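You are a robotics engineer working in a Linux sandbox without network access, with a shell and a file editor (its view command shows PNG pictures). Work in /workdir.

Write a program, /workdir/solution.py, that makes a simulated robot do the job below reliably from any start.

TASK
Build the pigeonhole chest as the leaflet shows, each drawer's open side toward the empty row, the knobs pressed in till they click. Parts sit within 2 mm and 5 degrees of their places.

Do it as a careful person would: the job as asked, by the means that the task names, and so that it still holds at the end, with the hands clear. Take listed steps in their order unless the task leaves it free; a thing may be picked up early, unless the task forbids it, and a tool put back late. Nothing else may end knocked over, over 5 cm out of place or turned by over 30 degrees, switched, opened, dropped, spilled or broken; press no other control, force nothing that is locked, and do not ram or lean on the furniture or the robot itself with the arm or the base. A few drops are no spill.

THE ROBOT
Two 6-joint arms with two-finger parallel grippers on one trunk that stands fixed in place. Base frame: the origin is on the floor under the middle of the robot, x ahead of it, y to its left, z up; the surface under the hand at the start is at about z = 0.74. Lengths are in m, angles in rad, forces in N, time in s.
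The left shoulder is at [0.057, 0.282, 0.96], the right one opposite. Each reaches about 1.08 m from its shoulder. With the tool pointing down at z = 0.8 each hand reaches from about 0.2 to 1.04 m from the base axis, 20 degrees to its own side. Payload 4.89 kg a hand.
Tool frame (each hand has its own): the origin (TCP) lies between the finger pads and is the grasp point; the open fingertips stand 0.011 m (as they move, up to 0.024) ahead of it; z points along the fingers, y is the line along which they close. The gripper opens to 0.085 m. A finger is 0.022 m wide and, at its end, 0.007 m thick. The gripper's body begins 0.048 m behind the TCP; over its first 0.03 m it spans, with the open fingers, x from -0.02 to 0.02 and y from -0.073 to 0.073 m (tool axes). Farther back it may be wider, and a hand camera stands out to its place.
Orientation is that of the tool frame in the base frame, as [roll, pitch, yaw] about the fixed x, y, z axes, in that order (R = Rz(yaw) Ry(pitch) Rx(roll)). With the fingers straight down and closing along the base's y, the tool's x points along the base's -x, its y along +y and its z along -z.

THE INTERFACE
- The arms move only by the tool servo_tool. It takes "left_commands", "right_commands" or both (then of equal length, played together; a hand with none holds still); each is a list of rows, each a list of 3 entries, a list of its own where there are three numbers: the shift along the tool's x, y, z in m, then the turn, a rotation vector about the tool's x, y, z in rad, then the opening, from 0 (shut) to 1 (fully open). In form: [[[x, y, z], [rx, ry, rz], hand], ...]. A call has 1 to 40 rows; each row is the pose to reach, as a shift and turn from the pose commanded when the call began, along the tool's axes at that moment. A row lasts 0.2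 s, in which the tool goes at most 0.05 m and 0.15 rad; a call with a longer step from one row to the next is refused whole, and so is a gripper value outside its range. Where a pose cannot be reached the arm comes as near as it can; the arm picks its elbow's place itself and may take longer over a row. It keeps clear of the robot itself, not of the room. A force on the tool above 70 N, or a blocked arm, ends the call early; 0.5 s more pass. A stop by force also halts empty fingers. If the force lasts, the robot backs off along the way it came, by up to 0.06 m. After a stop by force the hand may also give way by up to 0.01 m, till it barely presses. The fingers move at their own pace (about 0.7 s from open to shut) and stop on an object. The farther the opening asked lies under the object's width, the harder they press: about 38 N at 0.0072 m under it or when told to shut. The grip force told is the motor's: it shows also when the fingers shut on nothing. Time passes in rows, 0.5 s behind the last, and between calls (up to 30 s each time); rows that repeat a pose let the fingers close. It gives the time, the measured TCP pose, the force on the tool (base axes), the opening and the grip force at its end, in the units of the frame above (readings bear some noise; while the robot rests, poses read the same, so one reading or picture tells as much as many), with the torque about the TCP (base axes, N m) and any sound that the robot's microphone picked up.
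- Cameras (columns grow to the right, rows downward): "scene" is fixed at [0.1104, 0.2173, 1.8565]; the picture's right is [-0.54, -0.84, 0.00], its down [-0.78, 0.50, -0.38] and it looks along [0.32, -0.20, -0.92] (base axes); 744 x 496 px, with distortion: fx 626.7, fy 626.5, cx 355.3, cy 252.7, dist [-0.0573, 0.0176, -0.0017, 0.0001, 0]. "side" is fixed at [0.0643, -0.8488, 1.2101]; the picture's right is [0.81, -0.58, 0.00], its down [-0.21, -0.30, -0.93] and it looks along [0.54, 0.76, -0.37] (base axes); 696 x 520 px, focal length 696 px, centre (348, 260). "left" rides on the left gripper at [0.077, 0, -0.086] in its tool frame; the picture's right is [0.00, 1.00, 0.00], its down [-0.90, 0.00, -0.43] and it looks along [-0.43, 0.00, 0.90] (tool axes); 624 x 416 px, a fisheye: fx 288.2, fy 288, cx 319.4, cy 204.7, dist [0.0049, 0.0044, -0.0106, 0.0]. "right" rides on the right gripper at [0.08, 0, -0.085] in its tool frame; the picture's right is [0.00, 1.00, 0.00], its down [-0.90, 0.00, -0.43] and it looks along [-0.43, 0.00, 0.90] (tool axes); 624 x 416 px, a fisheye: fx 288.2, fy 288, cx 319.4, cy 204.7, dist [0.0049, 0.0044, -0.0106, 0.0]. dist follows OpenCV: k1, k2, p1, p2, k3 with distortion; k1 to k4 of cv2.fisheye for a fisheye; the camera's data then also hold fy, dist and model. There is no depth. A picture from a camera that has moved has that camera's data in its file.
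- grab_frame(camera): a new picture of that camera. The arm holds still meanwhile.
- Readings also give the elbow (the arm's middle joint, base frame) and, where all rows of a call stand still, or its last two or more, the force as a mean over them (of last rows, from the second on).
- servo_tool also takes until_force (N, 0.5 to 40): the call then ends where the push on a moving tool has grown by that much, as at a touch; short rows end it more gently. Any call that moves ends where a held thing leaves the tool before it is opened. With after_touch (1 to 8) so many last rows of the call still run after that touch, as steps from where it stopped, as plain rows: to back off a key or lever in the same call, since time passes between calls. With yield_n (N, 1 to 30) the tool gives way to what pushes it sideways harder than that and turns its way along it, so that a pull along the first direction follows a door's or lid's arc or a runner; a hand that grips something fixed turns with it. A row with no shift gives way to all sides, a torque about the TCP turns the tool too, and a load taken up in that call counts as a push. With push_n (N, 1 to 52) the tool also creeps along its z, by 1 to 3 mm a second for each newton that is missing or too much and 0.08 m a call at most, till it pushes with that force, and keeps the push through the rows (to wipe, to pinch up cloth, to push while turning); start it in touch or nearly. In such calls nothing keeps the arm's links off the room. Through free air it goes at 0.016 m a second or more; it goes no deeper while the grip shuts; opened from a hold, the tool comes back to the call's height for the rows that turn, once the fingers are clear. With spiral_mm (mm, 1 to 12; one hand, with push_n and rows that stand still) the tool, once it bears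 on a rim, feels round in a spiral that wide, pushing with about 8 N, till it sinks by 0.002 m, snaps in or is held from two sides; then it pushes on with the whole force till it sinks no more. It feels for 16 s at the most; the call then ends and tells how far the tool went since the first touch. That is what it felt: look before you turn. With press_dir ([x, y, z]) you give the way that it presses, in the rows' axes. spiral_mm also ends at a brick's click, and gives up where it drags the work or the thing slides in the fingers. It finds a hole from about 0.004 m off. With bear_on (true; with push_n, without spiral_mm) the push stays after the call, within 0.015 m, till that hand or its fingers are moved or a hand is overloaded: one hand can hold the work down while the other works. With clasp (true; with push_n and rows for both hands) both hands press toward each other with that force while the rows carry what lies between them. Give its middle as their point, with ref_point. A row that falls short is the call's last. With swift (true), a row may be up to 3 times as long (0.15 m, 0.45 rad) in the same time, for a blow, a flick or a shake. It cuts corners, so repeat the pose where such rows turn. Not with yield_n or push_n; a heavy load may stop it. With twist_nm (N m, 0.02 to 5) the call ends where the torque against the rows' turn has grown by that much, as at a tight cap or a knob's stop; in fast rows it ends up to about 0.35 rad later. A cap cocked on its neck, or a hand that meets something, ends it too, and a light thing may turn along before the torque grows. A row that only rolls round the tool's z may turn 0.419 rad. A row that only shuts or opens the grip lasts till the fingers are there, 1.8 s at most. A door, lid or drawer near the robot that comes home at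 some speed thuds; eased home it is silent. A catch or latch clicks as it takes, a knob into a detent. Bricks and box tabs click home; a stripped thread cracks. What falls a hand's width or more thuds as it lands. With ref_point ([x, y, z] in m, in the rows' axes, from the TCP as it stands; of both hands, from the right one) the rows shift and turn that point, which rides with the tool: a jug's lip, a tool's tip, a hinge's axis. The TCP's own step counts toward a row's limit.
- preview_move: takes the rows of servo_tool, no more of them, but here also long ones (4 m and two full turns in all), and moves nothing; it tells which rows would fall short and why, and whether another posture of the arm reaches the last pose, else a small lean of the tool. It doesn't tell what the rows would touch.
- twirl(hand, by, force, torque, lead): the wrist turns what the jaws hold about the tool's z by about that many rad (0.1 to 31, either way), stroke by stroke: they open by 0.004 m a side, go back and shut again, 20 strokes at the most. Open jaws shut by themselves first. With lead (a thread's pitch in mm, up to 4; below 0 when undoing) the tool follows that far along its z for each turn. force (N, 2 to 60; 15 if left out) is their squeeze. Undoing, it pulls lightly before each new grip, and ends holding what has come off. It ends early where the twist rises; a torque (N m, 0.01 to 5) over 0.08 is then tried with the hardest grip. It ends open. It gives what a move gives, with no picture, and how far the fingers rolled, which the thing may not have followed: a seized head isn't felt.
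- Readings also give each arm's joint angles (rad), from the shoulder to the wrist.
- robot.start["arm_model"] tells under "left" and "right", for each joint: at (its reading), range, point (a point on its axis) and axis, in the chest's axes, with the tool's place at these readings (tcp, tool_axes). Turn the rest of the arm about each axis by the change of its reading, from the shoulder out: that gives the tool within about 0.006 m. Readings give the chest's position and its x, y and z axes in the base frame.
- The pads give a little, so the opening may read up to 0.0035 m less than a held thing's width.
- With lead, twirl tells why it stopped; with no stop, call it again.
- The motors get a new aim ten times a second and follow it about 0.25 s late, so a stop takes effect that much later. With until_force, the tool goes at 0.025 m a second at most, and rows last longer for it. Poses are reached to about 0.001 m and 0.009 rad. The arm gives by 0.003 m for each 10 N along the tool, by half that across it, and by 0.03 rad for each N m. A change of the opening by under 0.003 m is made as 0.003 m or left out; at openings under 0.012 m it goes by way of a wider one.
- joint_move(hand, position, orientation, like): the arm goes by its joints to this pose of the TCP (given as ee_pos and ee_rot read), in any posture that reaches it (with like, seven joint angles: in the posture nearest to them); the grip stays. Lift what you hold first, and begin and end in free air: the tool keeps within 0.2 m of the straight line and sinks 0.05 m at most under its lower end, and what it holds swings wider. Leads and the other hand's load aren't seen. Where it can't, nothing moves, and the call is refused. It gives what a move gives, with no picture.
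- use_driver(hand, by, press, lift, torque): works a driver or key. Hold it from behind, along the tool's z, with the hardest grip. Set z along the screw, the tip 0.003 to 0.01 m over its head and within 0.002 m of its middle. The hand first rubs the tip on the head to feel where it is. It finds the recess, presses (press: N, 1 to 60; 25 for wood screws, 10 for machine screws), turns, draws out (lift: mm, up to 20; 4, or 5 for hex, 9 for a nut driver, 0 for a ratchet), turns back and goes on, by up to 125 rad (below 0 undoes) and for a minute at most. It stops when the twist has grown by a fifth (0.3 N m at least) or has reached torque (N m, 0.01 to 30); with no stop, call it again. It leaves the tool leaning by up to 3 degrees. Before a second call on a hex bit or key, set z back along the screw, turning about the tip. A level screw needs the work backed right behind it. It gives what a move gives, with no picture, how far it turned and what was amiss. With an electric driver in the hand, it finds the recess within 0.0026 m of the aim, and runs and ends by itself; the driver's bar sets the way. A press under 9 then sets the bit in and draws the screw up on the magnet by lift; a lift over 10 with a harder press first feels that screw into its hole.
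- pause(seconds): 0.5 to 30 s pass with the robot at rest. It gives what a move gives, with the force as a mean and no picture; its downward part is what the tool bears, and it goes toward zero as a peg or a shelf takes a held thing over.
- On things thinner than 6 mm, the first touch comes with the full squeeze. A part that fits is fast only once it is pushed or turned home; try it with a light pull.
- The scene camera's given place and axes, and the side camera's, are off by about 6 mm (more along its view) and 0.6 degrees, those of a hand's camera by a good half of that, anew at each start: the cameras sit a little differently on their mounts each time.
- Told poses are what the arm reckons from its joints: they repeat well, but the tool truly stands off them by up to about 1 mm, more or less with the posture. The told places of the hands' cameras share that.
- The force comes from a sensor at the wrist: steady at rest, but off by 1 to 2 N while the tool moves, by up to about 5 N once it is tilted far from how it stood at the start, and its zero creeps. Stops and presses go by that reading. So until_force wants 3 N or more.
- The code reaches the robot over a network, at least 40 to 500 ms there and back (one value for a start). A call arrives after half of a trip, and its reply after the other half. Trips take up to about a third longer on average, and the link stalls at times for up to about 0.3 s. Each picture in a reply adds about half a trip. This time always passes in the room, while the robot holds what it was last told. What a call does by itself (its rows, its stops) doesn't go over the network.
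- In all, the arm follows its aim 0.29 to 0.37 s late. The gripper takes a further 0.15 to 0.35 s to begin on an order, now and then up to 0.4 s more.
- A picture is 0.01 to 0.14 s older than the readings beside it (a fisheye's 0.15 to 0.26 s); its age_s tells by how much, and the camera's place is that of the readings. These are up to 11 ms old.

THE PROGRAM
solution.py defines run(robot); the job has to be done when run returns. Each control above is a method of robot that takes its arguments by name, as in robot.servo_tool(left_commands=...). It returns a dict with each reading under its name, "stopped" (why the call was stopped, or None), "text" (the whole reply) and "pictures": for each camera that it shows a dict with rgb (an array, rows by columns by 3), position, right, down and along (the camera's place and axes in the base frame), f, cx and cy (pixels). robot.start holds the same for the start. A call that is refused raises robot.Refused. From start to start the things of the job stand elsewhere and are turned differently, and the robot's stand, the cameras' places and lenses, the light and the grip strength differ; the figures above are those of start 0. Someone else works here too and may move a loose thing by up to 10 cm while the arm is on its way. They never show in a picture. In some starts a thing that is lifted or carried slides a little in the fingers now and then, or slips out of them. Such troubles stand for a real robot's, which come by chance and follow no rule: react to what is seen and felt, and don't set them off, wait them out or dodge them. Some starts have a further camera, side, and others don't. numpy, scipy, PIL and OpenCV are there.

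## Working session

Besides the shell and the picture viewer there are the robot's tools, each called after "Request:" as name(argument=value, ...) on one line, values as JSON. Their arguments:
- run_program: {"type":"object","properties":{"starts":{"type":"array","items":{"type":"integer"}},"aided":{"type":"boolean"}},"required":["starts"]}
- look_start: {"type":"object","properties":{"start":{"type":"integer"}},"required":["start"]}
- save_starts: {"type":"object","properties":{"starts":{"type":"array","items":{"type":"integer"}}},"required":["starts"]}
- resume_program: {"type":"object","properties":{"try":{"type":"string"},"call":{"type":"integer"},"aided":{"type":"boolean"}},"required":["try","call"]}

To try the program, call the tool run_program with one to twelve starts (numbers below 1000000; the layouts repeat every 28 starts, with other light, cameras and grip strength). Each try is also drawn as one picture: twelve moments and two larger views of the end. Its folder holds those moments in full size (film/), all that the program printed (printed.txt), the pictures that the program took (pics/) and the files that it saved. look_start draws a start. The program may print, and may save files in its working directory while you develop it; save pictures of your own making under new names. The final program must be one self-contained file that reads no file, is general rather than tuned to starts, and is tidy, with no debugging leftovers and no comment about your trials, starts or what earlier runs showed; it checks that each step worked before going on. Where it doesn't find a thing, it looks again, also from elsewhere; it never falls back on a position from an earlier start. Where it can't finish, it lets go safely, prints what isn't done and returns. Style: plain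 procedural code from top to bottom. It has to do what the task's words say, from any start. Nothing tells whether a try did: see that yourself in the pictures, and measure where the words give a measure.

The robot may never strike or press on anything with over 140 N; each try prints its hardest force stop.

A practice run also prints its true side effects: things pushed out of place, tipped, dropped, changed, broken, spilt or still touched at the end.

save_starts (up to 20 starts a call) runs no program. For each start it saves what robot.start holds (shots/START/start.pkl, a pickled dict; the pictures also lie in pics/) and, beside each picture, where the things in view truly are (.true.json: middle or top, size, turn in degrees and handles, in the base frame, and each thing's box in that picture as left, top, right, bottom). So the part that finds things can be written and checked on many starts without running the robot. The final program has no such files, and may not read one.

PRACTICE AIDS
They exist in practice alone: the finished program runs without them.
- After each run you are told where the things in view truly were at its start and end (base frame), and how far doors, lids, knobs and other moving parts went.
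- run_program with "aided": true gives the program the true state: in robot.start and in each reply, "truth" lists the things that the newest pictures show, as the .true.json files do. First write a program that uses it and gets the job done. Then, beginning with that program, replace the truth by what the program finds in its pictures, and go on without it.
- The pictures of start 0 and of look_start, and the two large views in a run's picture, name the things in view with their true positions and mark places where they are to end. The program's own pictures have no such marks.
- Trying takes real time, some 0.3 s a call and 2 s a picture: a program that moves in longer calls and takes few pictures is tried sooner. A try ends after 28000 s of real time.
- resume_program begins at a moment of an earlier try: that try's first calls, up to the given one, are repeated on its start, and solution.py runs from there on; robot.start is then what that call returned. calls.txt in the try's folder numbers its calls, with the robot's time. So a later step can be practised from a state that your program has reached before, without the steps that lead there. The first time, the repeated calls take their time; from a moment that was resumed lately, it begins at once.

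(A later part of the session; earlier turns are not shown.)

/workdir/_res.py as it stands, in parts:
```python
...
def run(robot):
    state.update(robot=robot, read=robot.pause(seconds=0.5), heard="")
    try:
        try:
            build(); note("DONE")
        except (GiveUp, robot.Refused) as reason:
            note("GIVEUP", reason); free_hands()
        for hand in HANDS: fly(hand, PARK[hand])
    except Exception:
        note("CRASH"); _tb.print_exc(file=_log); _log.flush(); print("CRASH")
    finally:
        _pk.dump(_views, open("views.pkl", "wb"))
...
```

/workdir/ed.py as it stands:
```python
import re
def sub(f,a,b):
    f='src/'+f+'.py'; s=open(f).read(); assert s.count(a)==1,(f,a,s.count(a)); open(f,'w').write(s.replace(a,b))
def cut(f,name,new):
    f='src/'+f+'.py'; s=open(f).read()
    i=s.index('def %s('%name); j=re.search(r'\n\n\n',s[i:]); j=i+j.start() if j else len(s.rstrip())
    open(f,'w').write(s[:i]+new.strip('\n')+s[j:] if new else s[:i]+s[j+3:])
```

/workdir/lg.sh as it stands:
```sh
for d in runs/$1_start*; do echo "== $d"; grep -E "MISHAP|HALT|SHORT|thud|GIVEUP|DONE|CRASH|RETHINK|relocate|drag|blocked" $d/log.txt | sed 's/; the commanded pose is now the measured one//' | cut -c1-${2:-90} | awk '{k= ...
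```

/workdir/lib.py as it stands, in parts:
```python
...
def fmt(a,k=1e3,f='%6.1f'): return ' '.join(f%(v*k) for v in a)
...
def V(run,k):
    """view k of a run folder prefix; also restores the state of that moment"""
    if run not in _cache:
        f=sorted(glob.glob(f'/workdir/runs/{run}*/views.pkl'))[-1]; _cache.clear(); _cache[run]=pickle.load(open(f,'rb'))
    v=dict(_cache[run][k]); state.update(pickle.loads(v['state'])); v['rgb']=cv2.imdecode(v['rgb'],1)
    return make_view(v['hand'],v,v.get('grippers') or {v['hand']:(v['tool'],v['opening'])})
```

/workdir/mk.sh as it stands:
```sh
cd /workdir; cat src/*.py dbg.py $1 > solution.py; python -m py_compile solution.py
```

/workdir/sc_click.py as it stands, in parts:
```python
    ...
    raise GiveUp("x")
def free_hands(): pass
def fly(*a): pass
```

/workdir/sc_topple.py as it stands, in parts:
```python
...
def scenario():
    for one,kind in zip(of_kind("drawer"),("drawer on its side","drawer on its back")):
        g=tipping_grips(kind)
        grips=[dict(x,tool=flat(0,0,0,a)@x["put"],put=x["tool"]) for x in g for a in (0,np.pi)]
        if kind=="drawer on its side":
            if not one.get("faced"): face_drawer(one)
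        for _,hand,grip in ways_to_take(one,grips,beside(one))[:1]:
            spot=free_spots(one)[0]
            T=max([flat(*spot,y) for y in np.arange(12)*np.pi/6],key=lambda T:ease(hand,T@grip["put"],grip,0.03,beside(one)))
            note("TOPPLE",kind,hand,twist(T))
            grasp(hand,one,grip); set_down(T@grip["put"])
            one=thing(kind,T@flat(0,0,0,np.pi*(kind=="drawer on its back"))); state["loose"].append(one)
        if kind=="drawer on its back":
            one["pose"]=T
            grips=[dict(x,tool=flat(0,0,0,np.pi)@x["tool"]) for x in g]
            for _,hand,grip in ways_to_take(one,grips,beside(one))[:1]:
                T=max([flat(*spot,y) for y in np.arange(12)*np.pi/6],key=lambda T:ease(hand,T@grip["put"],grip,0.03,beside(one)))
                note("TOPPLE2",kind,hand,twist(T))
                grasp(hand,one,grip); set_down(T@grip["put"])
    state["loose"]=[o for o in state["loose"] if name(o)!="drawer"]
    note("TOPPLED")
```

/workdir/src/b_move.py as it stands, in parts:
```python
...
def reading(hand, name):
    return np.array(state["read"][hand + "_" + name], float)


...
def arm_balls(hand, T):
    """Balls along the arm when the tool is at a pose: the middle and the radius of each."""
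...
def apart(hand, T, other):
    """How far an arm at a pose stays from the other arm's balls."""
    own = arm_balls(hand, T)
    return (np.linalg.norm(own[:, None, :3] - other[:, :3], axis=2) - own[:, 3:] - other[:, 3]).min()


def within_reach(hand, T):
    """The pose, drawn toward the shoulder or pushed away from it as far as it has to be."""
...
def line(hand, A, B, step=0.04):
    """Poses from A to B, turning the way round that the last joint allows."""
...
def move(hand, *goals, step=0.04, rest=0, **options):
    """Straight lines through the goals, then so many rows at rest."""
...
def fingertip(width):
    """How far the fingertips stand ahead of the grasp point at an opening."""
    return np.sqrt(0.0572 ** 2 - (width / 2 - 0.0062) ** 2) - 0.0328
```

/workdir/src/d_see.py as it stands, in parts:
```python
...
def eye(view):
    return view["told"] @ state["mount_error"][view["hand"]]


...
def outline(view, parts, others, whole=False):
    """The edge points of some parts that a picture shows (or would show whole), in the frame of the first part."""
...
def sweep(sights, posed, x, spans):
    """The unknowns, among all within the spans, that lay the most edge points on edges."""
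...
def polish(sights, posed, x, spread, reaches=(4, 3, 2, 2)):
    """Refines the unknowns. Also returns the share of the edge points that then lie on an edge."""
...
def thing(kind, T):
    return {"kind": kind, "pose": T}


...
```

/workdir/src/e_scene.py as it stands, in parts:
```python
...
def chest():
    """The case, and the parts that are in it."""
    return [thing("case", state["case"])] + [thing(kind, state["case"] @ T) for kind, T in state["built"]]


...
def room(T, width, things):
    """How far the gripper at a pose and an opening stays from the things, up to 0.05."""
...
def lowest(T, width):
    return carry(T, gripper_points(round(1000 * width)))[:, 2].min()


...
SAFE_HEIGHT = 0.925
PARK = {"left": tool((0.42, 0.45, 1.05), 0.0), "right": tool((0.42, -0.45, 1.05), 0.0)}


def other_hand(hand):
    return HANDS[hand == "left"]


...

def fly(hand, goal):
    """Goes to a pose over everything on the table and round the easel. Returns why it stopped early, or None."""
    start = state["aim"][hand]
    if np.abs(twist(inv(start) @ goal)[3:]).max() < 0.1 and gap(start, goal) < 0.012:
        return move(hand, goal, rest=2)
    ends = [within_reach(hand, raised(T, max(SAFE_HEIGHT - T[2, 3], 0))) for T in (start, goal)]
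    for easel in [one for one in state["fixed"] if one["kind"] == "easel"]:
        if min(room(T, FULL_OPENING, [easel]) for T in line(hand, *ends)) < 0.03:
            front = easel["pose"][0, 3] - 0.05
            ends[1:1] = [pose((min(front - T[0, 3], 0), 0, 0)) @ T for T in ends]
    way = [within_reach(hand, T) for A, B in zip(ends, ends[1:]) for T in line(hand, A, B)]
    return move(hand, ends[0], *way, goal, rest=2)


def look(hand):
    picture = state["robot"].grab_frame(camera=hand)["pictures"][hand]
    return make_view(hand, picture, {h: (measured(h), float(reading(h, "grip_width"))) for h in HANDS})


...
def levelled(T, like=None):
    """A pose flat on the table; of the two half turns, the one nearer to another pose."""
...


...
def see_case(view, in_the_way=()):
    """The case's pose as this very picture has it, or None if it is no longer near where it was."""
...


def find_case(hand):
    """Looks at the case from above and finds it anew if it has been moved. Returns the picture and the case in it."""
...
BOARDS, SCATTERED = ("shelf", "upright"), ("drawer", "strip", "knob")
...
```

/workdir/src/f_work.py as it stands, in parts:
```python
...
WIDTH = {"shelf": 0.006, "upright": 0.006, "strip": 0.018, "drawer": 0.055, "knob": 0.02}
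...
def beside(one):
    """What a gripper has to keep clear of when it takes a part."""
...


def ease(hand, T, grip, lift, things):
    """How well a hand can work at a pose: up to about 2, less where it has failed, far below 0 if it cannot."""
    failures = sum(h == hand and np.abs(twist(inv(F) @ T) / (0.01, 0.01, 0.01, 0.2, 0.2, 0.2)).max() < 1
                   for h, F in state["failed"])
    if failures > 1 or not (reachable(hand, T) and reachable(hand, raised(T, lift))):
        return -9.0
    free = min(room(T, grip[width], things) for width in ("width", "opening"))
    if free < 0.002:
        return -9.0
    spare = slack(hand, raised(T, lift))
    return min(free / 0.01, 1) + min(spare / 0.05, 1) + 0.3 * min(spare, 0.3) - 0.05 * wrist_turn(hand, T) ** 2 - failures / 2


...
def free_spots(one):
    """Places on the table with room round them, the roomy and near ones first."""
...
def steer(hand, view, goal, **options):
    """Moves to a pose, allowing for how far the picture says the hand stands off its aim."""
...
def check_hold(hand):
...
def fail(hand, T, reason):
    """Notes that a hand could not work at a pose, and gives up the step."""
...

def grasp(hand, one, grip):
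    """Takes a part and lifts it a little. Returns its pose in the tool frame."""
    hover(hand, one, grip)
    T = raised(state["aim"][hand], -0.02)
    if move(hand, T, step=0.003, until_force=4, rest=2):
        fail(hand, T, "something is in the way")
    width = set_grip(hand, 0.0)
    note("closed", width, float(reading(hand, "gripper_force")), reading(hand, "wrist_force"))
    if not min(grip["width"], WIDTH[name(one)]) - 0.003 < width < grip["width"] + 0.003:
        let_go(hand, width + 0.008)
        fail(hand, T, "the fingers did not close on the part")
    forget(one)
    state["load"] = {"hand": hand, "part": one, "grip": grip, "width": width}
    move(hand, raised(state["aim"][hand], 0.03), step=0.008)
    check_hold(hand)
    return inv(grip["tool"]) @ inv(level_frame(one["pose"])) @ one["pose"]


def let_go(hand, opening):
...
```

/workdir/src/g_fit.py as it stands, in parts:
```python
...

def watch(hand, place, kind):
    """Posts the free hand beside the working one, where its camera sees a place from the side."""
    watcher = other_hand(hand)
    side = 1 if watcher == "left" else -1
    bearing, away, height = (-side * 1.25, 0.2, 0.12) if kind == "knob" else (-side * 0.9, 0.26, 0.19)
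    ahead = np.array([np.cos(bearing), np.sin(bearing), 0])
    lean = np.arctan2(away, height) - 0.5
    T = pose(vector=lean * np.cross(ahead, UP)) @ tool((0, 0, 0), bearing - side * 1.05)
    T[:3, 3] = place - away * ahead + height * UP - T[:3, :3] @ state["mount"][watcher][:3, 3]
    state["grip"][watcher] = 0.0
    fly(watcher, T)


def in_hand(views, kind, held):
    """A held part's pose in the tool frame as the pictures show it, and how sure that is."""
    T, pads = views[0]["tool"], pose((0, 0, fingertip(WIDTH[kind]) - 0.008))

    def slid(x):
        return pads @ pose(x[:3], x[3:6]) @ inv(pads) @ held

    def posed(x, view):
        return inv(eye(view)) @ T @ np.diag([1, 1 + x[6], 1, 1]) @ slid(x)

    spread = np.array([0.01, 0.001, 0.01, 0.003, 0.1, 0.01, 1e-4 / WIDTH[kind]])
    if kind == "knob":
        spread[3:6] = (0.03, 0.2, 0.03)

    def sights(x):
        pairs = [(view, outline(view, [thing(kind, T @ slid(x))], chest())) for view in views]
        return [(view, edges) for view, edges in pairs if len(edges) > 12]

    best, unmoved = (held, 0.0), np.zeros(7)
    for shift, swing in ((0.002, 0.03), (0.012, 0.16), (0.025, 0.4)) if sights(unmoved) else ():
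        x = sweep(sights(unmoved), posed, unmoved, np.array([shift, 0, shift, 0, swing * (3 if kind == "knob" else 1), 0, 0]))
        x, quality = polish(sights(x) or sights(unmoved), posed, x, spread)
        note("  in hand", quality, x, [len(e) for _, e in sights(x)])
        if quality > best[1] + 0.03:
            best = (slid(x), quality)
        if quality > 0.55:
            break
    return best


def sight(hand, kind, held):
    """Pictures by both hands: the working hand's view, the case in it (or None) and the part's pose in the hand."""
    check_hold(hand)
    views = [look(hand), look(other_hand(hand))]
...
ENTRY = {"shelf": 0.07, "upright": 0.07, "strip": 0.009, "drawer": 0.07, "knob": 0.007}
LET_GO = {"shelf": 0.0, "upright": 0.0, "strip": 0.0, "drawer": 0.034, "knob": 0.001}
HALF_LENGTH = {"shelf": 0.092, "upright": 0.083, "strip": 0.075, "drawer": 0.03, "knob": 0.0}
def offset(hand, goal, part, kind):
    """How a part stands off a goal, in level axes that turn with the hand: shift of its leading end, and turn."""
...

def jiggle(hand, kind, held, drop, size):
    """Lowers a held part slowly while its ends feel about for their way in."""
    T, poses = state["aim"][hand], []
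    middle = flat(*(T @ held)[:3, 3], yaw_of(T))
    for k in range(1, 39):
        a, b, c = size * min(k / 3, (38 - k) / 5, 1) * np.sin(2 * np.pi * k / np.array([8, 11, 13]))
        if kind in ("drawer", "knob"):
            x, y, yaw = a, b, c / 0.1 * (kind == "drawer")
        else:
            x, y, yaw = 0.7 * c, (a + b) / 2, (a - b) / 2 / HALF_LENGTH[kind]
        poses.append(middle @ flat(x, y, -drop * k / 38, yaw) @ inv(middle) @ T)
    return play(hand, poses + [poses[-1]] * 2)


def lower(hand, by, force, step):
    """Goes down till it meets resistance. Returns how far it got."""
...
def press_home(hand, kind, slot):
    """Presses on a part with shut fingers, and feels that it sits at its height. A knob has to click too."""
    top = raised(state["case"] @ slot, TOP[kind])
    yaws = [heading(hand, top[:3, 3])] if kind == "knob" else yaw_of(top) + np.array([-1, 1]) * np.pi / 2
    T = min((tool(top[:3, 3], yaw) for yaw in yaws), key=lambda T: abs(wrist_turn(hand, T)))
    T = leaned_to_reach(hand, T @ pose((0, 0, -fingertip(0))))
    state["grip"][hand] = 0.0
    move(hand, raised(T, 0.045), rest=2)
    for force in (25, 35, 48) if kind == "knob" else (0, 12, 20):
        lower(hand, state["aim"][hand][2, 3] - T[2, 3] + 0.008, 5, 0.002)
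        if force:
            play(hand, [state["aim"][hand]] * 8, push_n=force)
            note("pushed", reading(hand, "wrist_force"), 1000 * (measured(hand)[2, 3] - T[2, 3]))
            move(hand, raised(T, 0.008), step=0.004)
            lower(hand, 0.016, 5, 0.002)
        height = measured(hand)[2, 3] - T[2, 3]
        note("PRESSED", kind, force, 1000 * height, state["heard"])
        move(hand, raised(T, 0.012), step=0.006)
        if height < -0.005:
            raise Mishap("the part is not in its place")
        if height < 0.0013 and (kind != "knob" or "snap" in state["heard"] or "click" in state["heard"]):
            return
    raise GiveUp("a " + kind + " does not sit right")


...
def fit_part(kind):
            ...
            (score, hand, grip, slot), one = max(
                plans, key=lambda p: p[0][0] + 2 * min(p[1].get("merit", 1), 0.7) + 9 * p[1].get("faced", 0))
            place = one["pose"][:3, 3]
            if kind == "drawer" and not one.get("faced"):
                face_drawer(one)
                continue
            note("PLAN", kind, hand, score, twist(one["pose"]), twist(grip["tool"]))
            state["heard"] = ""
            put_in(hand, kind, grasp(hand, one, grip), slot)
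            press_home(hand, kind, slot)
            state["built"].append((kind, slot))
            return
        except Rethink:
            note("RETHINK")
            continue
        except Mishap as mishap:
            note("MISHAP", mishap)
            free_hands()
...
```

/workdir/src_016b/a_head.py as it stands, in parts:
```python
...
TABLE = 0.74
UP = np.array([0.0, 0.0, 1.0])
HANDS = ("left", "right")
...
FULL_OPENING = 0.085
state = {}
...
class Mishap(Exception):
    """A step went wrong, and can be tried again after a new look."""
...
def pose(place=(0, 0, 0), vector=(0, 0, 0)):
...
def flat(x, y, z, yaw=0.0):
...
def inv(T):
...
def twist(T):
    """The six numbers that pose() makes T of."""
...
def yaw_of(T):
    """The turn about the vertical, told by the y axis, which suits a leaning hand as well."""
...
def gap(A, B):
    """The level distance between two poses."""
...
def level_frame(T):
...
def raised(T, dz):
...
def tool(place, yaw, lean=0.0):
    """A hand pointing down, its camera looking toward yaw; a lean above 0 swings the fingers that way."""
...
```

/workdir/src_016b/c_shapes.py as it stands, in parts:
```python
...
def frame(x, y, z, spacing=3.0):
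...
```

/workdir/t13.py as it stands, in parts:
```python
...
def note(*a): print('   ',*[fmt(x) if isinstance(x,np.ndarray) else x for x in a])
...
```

View /workdir/v/a.png

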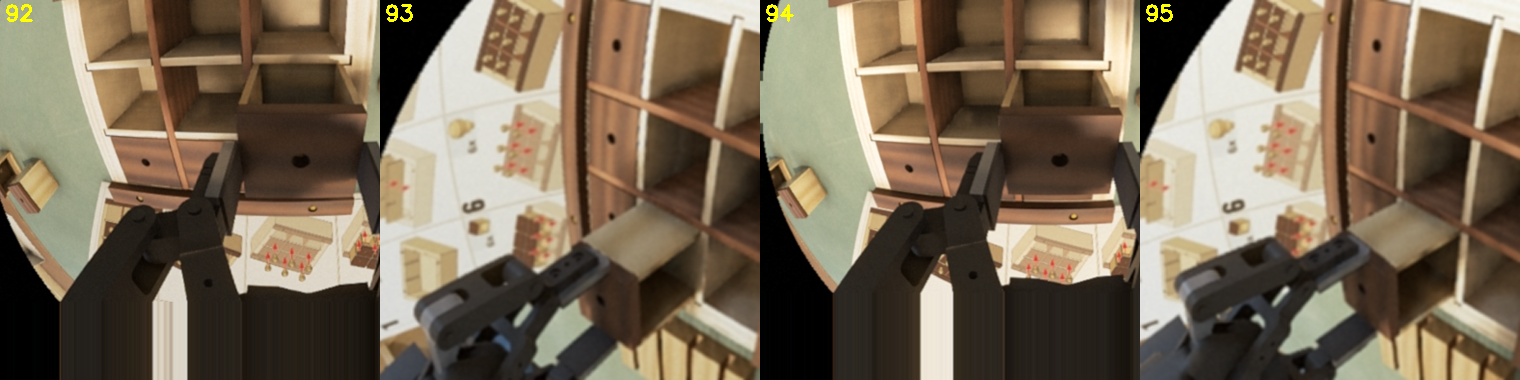

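```bash
cd /workdir && cat > e2.py <<'EOF'
from ed import *
sub('e_scene','''PARK = {"left": tool((0.42, 0.45, 1.05), 0.0), "right": tool((0.42, -0.45, 1.05), 0.0)}
''','''PARK = {"left": tool((0.42, 0.57, 1.08), 0.3), "right": tool((0.42, -0.57, 1.08), -0.3)}
PARKED = {hand: arm_balls(hand, PARK[hand]) for hand in HANDS}
''')
cut('e_scene','travel','''
def route(hand, goal):
    """Poses that lead to a goal over everything on the table and round the easel."""
    start = state["aim"][hand]
    if np.abs(twist(inv(start) @ goal)[3:]).max() < 0.1 and gap(start, goal) < 0.012:
        return [goal]
    ends = [within_reach(hand, raised(T, max(SAFE_HEIGHT - T[2, 3], 0))) for T in (start, goal)]
    for easel in [one for one in state["fixed"] if one["kind"] == "easel"]:
        if min(room(T, FULL_OPENING, [easel]) for T in line(hand, *ends)) < 0.03:
            front = easel["pose"][0, 3] - 0.05
            ends[1:1] = [pose((min(front - T[0, 3], 0), 0, 0)) @ T for T in ends]
    return [ends[0]] + [within_reach(hand, T) for A, B in zip(ends, ends[1:]) for T in line(hand, A, B)] + [goal]


def fly(hand, goal):
    """Goes to a pose unless the other arm is in the way. Returns why it did not get there, or None."""
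    way, other = route(hand, goal), arm_balls(other_hand(hand), state["aim"][other_hand(hand)])
    if min(apart(hand, T, other) for T in way) < min(0.015, apart(hand, state["aim"][hand], other) - 0.005):
        note("NO WAY", hand, twist(state["aim"][hand]), twist(goal))
        return "the other arm is in the way"
    return move(hand, *way, rest=2)


def park(hand):
    return fly(hand, PARK[hand]) if gap(state["aim"][hand], PARK[hand]) > 0.02 else None


def travel(hand, goal):
    """Parks the other hand and goes to a pose. Returns why it did not get there, or None."""
    if park(other_hand(hand)):
        park(hand)
        park(other_hand(hand))
    return fly(hand, goal)
''')
s=open('src/e_scene.py').read()
i=s.rindex('def fly(hand, goal):'); j=s.index('def look(hand)'); open('src/e_scene.py','w').write(s[:i]+s[j:])
sub('f_work','''    if free < 0.002:
        return -9.0
''','''    if free < 0.002 or apart(hand, raised(T, lift), PARKED[other_hand(hand)]) < 0.05:
        return -9.0
''')
cut('f_work','set_down','''
def carry_to(T, height):
    """Takes the held part to so high over a pose of the tool."""
    hand = state["load"]["hand"]
    stopped = travel(hand, raised(T, height))
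    check_hold(hand)
    if stopped:
        fail(hand, T, "the arm did not get there")


def set_down(T):
    """Puts the held part on the table, which it should meet when the tool is at T."""
    hand, grip = state["load"]["hand"], state["load"]["grip"]
    carry_to(T, 0.035)
    move(hand, raised(T, -0.012), step=0.002, until_force=3)
    let_go(hand, grip["opening"] + 0.004)
''')
sub('f_work','''    """Takes a part and lifts it a little. Returns its pose in the tool frame."""''','''    """Takes a part and lifts it a little."""''')
sub('f_work','''    state["load"] = {"hand": hand, "part": one, "grip": grip, "width": width}
''','''    held = inv(level_frame(one["pose"]) @ grip["tool"]) @ one["pose"]
    state["load"] = {"hand": hand, "part": one, "grip": grip, "width": width, "taken": held, "held": held}
''')
sub('f_work','''    return inv(grip["tool"]) @ inv(level_frame(one["pose"])) @ one["pose"]
''','')
cut('g_fit','watch','''
def watch(hand, place, kind):
    """Posts the free hand beside the working one, where its camera sees a place from the side."""
    watcher = other_hand(hand)
    side = 1 if watcher == "left" else -1
    working = np.vstack([arm_balls(hand, raised(state["aim"][hand], dz)) for dz in (0, -0.04)])
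    state["grip"][watcher] = 0.0
    for back, swing in product((0, 0.04, 0.09, 0.15), (0, 0.3, -0.3)):
        bearing, away, height = (1.25 + swing, 0.2 + back, 0.12) if kind == "knob" else (0.9 + swing, 0.26 + back, 0.19)
        ahead = np.array([np.cos(bearing), -side * np.sin(bearing), 0])
        T = pose(vector=(np.arctan2(away, height) - 0.5) * np.cross(ahead, UP)) @ tool((0, 0, 0), -side * (bearing + 1.05))
        T[:3, 3] = place - away * ahead + height * UP - T[:3, :3] @ state["mount"][watcher][:3, 3]
        if min(apart(watcher, S, working) for S in route(watcher, T)) > 0.022 and room(T, 0, state["fixed"]) > 0.02:
            if back or swing: note("WATCH", back, swing)
            return fly(watcher, T)
    note("WATCH none")
''')
cut('g_fit','in_hand','''
def in_hand(views, kind, held):
    """A held part's pose in the tool frame as the pictures show it, and how sure that is."""
    T = views[0]["tool"]
    pivot = pose(held[:3, 3] if kind == "knob" else (0, 0, fingertip(WIDTH[kind]) - 0.008))

    def slid(x):
        return pivot @ pose(x[:3], x[3:6]) @ inv(pivot) @ held

    def posed(x, view):
        return inv(eye(view)) @ T @ np.diag([1, 1 + x[6], 1, 1]) @ slid(x)

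    def sights(x):
        pairs = [(view, outline(view, [thing(kind, T @ slid(x))], chest())) for view in views]
        return [(view, edges) for view, edges in pairs if len(edges) > 12]

    spread = np.array([0.01, 0.001, 0.01, 0.003, 0.1, 0.01, 1e-4 / WIDTH[kind]])
    searches = [(0, 0, 0.002, 0.03), (0, 0, 0.012, 0.16), (0.022, 0, 0.012, 0.16), (0, 0, 0.025, 0.4)]
    searches += [(sunk, swung, 0.012, 0.16) for sunk in (0, 0.02) for swung in (-0.3, 0.3)]
    if kind == "knob":
        spread[3:6] = (0.03, 0.2, 0.03)
        searches = [(0, 0, 0.002, 0.09)] + [(0, swung, 0.008, 0.25) for swung in (0, 0.45, -0.45, 0.9, -0.9, 1.35, -1.35)]
    best = (held, 0.0)
    for sunk, swung, shift, swing in searches:
        x = np.array([0, 0, sunk, 0, swung, 0, 0])
        if best[1] < 0.52 and sights(x):
            x = sweep(sights(x), posed, x, np.array([shift, 0, shift, 0, swing, 0, 0]))
            x, quality = polish(sights(x), posed, x, spread) if sights(x) else (x, 0.0)
            if quality > best[1] + 0.04:
                note("  in hand", quality, x, [len(e) for _, e in sights(x)])
                best = (slid(x), quality)
    return best
''')
cut('g_fit','sight','''
def sight(hand, kind):
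    """Pictures by both hands: the working hand's view, the case in it (or None) and how surely the held part shows."""
    check_hold(hand)
    views, load = [look(hand), look(other_hand(hand))], state["load"]
    case, from_side = (see_case(view, [thing(kind, views[0]["tool"] @ load["held"])]) for view in views)
    if case is None and from_side is None:
        return views[0], None, 0.0
    if case is None or from_side is None:
        case = from_side = from_side if case is None else case
    views[1]["told"] = case @ inv(from_side) @ views[1]["told"]
    state["case"] = levelled(case)
    load["held"], quality = in_hand(views, kind, load["held"])
    return views[0], case, quality
''')
cut('g_fit','bring','''
def bring(hand, kind, slot):
    """Takes the held part over its slot, high enough even if it has slid in the fingers."""
    above = state["case"] @ raised(slot, ENTRY[kind])
    carry_to(above @ inv(state["load"]["held"]), 0.02 if kind in ("strip", "knob") else 0.035)
    watch(hand, above[:3, 3], kind)
''')
cut('g_fit','line_up','''
def line_up(hand, kind, slot):
    """Brings the held part just over its slot. Returns its height over the slot."""
    above, load = raised(slot, ENTRY[kind] + 0.003), state["load"]
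    for attempt in range(7):
        view, case, quality = sight(hand, kind)
        if case is None:
            find_case(other_hand(hand))
            bring(hand, kind, slot)
            continue
        if kind == "knob" and (quality < 0.3 or not -0.6 < twist(load["held"] @ inv(load["taken"]))[4] < 0.3):
            raise Mishap("the knob has turned in the fingers")
        off = offset(hand, case @ above, view["tool"] @ load["held"], kind)
        note("off", off)
        worst = max(abs(off[0]), abs(off[1]) + abs(off[5]) * HALF_LENGTH[kind], abs(off[2]) / 3)
        straight = np.abs(off[3:5]).max() < (0.05 if kind == "knob" else 0.012)
        if worst < 0.0005 + 0.0002 * attempt and straight and quality > 0.3:
            return ENTRY[kind] + 0.003 + off[2]
        steer(hand, view, raised(case @ above, 0.01 * (quality < 0.3)) @ inv(load["held"]), step=0.01, rest=2)
    raise Mishap("the part could not be lined up")
''')
sub('g_fit','def jiggle(hand, kind, held, drop, size):','def jiggle(hand, kind, drop, size):')
sub('g_fit','middle = flat(*(T @ held)[:3, 3], yaw_of(T))','middle = flat(*(T @ state["load"]["held"])[:3, 3], yaw_of(T))')
cut('g_fit','put_in','''
def put_in(hand, kind, slot):
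    """Feeds the held part into its slot and lets go of it there."""
    bring(hand, kind, slot)
    for attempt in range(6):
        height = line_up(hand, kind, slot)
        move(hand, raised(state["aim"][hand], ENTRY[kind] + 0.0005 - height))
        jiggle(hand, kind, 0.0025 if kind == "knob" else 0.0035, 0.0012 + 0.0003 * attempt)
        lower(hand, 0.005, 4, 0.001)
        view, case, quality = sight(hand, kind)
        off = offset(hand, (state["case"] if case is None else case) @ slot, view["tool"] @ state["load"]["held"], kind)
        note("OFF", kind, off, quality)
        height = off[2]
        if kind == "knob":
            entered = height < 0.004 and np.linalg.norm(off[:2]) < 0.003 and np.abs(off[3:5]).max() < 0.25
        else:
            entered = height < ENTRY[kind] - 0.005 and np.abs(off[3:5]).max() < 0.04
        for push in range(5 if entered and quality > 0.3 else 0):
            height -= lower(hand, height - LET_GO[kind] + 0.004 * (kind in BOARDS + ("strip",)), 5, 0.002)
            note("down", kind, 1000 * height, reading(hand, "wrist_force"))
            if height < LET_GO[kind] + 0.004:
                return let_go(hand, WIDTH[kind] + 0.008)
            jiggle(hand, kind, 0.001, 0.0012 + 0.0004 * push)
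            height -= 0.001
        move(hand, raised(state["aim"][hand], ENTRY[kind] + 0.012 - height), step=0.004, rest=2)
    raise Mishap("the part would not go in")
''')
sub('g_fit','''    state["grip"][hand] = 0.0
    move(hand, raised(T, 0.045), rest=2)''','''    state["grip"][hand] = 0.0
    park(other_hand(hand))
    move(hand, raised(T, 0.045), rest=2)''')
cut('g_fit','free_hands','''
def free_hands():
    """Sets down on the table what a hand still holds: where it lay before, or else on a free spot."""
    if not state["load"]:
        return
    hand, one, grip = (state["load"][key] for key in ("hand", "part", "grip"))
    rests = [one["pose"]] * (one["kind"] not in BOARDS)
    rests += [pose(spot - (*one["pose"][:2, 3], TABLE)) @ one["pose"] for spot in free_spots(one)[:90:3]]
    for held, rest in product(("held", "taken"), rests):
        T = rest @ inv(state["load"][held])
        if ease(hand, T, grip, 0.035, beside(one)) > -5 and lowest(T, grip["opening"]) > TABLE - 0.005:
            try:
                return set_down(T)
            except Mishap:
                if not state["load"]:
                    return
    lower(hand, state["aim"][hand][2, 3] - TABLE, 4, 0.004)
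    let_go(hand, grip["opening"])
''')
sub('g_fit','''            put_in(hand, kind, grasp(hand, one, grip), slot)
''','''            grasp(hand, one, grip)
            put_in(hand, kind, slot)
''')
sub('g_fit','''    for hand in HANDS:
        fly(hand, PARK[hand])''','''    travel("left", PARK["left"])''')
EOF
python e2.py && sed -i 's/RETHINK|/RETHINK|NO WAY|WATCH|/' lg.sh && cat > t29.py <<'EOF'
from lib import *
for run,k in (('018_start130',181),('018_start120',92),('018_start130',140),('018_start130',187)):
  v0=V(run,k); v1=V(run,k+1); grip=state['load']['grip']; one=state['load']['part']; kind=one['kind']
  held=inv(grip['tool'])@inv(level_frame(one['pose']))@one['pose']
  case,fs=(see_case(v,[thing(kind,v0['tool']@held)]) for v in (v0,v1)); v1['told']=case@inv(fs)@v1['told']
  t=time.time(); H,q=in_hand([v0,v1],kind,held); print(round(q,2),fmt(twist(H@inv(held))),'%.1fs'%(time.time()-t))
EOF
python t29.py; python t13.py 0 9 14 15 16 17
```

```text
0.4  -17.0   -0.8    6.5    9.9  974.9  -12.0 0.3s
0.67    1.3   -0.9   29.1   -0.7    4.4    6.7 0.1s
0.51    0.7   -0.6   -0.1   10.1  -62.9   -4.6 0.3s
0.44  -15.8   -0.3    5.2   27.9  891.7  -30.9 0.3s
    drag left   -0.0   -0.0   31.2 -2221.4 2221.4    0.0    0.0  -25.0    0.0    0.0    0.0  -50.0
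    relocate knob left  379.4  166.9  750.0    0.0    0.0 -907.6    2.0    0.0   17.3    0.0 3141.6    0.0  450.0 -150.0  750.0    0.0    0.0 3141.6
    relocate knob right  395.1  224.4  750.0    0.0    0.0 -1448.6    4.5   -0.0   17.3 -3141.6    0.0    0.0  450.0 -210.0  750.0    0.0    0.0 3141.6
0 sL3.8 sL3.8 uL3.8 uL4.0 sL3.5 s-move(13s) dL4.1 dR4.1 dR4.1 dR4.1 dR4.0 dR4.0 kL3.6 k-move(7s) k-move(6s) 30s
    relocate knob left  601.5   67.6  750.0    0.0    0.0   52.4    7.5    0.0   16.8 2221.4 2221.4   -0.0  600.0  360.0  750.0   -0.0   -0.0 -2094.4
9 sL3.8 sL3.8 uL3.8 uL4.0 sR3.9 sL3.0 dR4.1 dR4.1 dR4.1 dR4.1 dR4.0 dR4.0 kL3.6 kL3.5 k-move(7s) 10s
    relocate knob left  342.8  308.1  750.0    0.0    0.0  261.8    2.0    0.0   17.3    0.0 3141.6    0.0  390.0  360.0  750.0   -0.0   -0.0 -2618.0
14 sR3.9 sR3.9 uR3.9 uR4.1 sR4.0 sL2.8 dR4.2 dR4.2 dR4.2 dR4.1 dR4.1 dR4.1 kL3.6 kL3.3 k-move(4s) 8s
    relocate knob left  467.7  249.7  750.0    0.0    0.0 -1117.0    5.9   -1.9   16.6 -1664.8 2664.2    0.0  510.0  390.0  750.0   -0.0   -0.0 -2618.0
    relocate knob right  390.7  306.1  750.0    0.0    0.0 2426.0    9.3   -3.6   16.8 1302.8 2858.7   -0.0  390.0  420.0  750.0    0.0    0.0 3141.6
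15 sR3.8 sR3.8 uR3.9 uR4.1 sR3.4 sR3.3 dR4.1 dR4.1 dR4.1 dR4.1 dR4.1 dR4.1 kR3.0 k-move(5s) k-move(4s) 13s
    drag left   -0.0    0.0   31.2 2221.4 2221.4   -0.0    0.0   25.0    0.0    0.0    0.0   50.0
    relocate knob left  831.1  293.7  750.0    0.0    0.0 2827.4    7.5   -7.0   19.0 -2060.0 -2060.0 -311.3  870.0  390.0  750.0    0.0    0.0 -1047.2
16 sL3.8 sL3.8 uL3.8 uL4.0 sR4.0 s-move(11s) dL4.1 dR4.1 dR4.1 dL4.1 dR4.1 dR4.0 kL3.6 kL2.9 k-move(2s) 17s
17 sL3.9 sL3.9 uL3.8 uL4.0 sR4.1 sL4.1 dR4.1 dR4.1 dR4.1 dL4.0 dR4.0 dL4.1 kL3.6 kL3.5 kL3.1 5s
```

```bash
cd /workdir && sh mk.sh; python -m pyflakes solution.py 2>/dev/null | head
```

```text
(no output)
```

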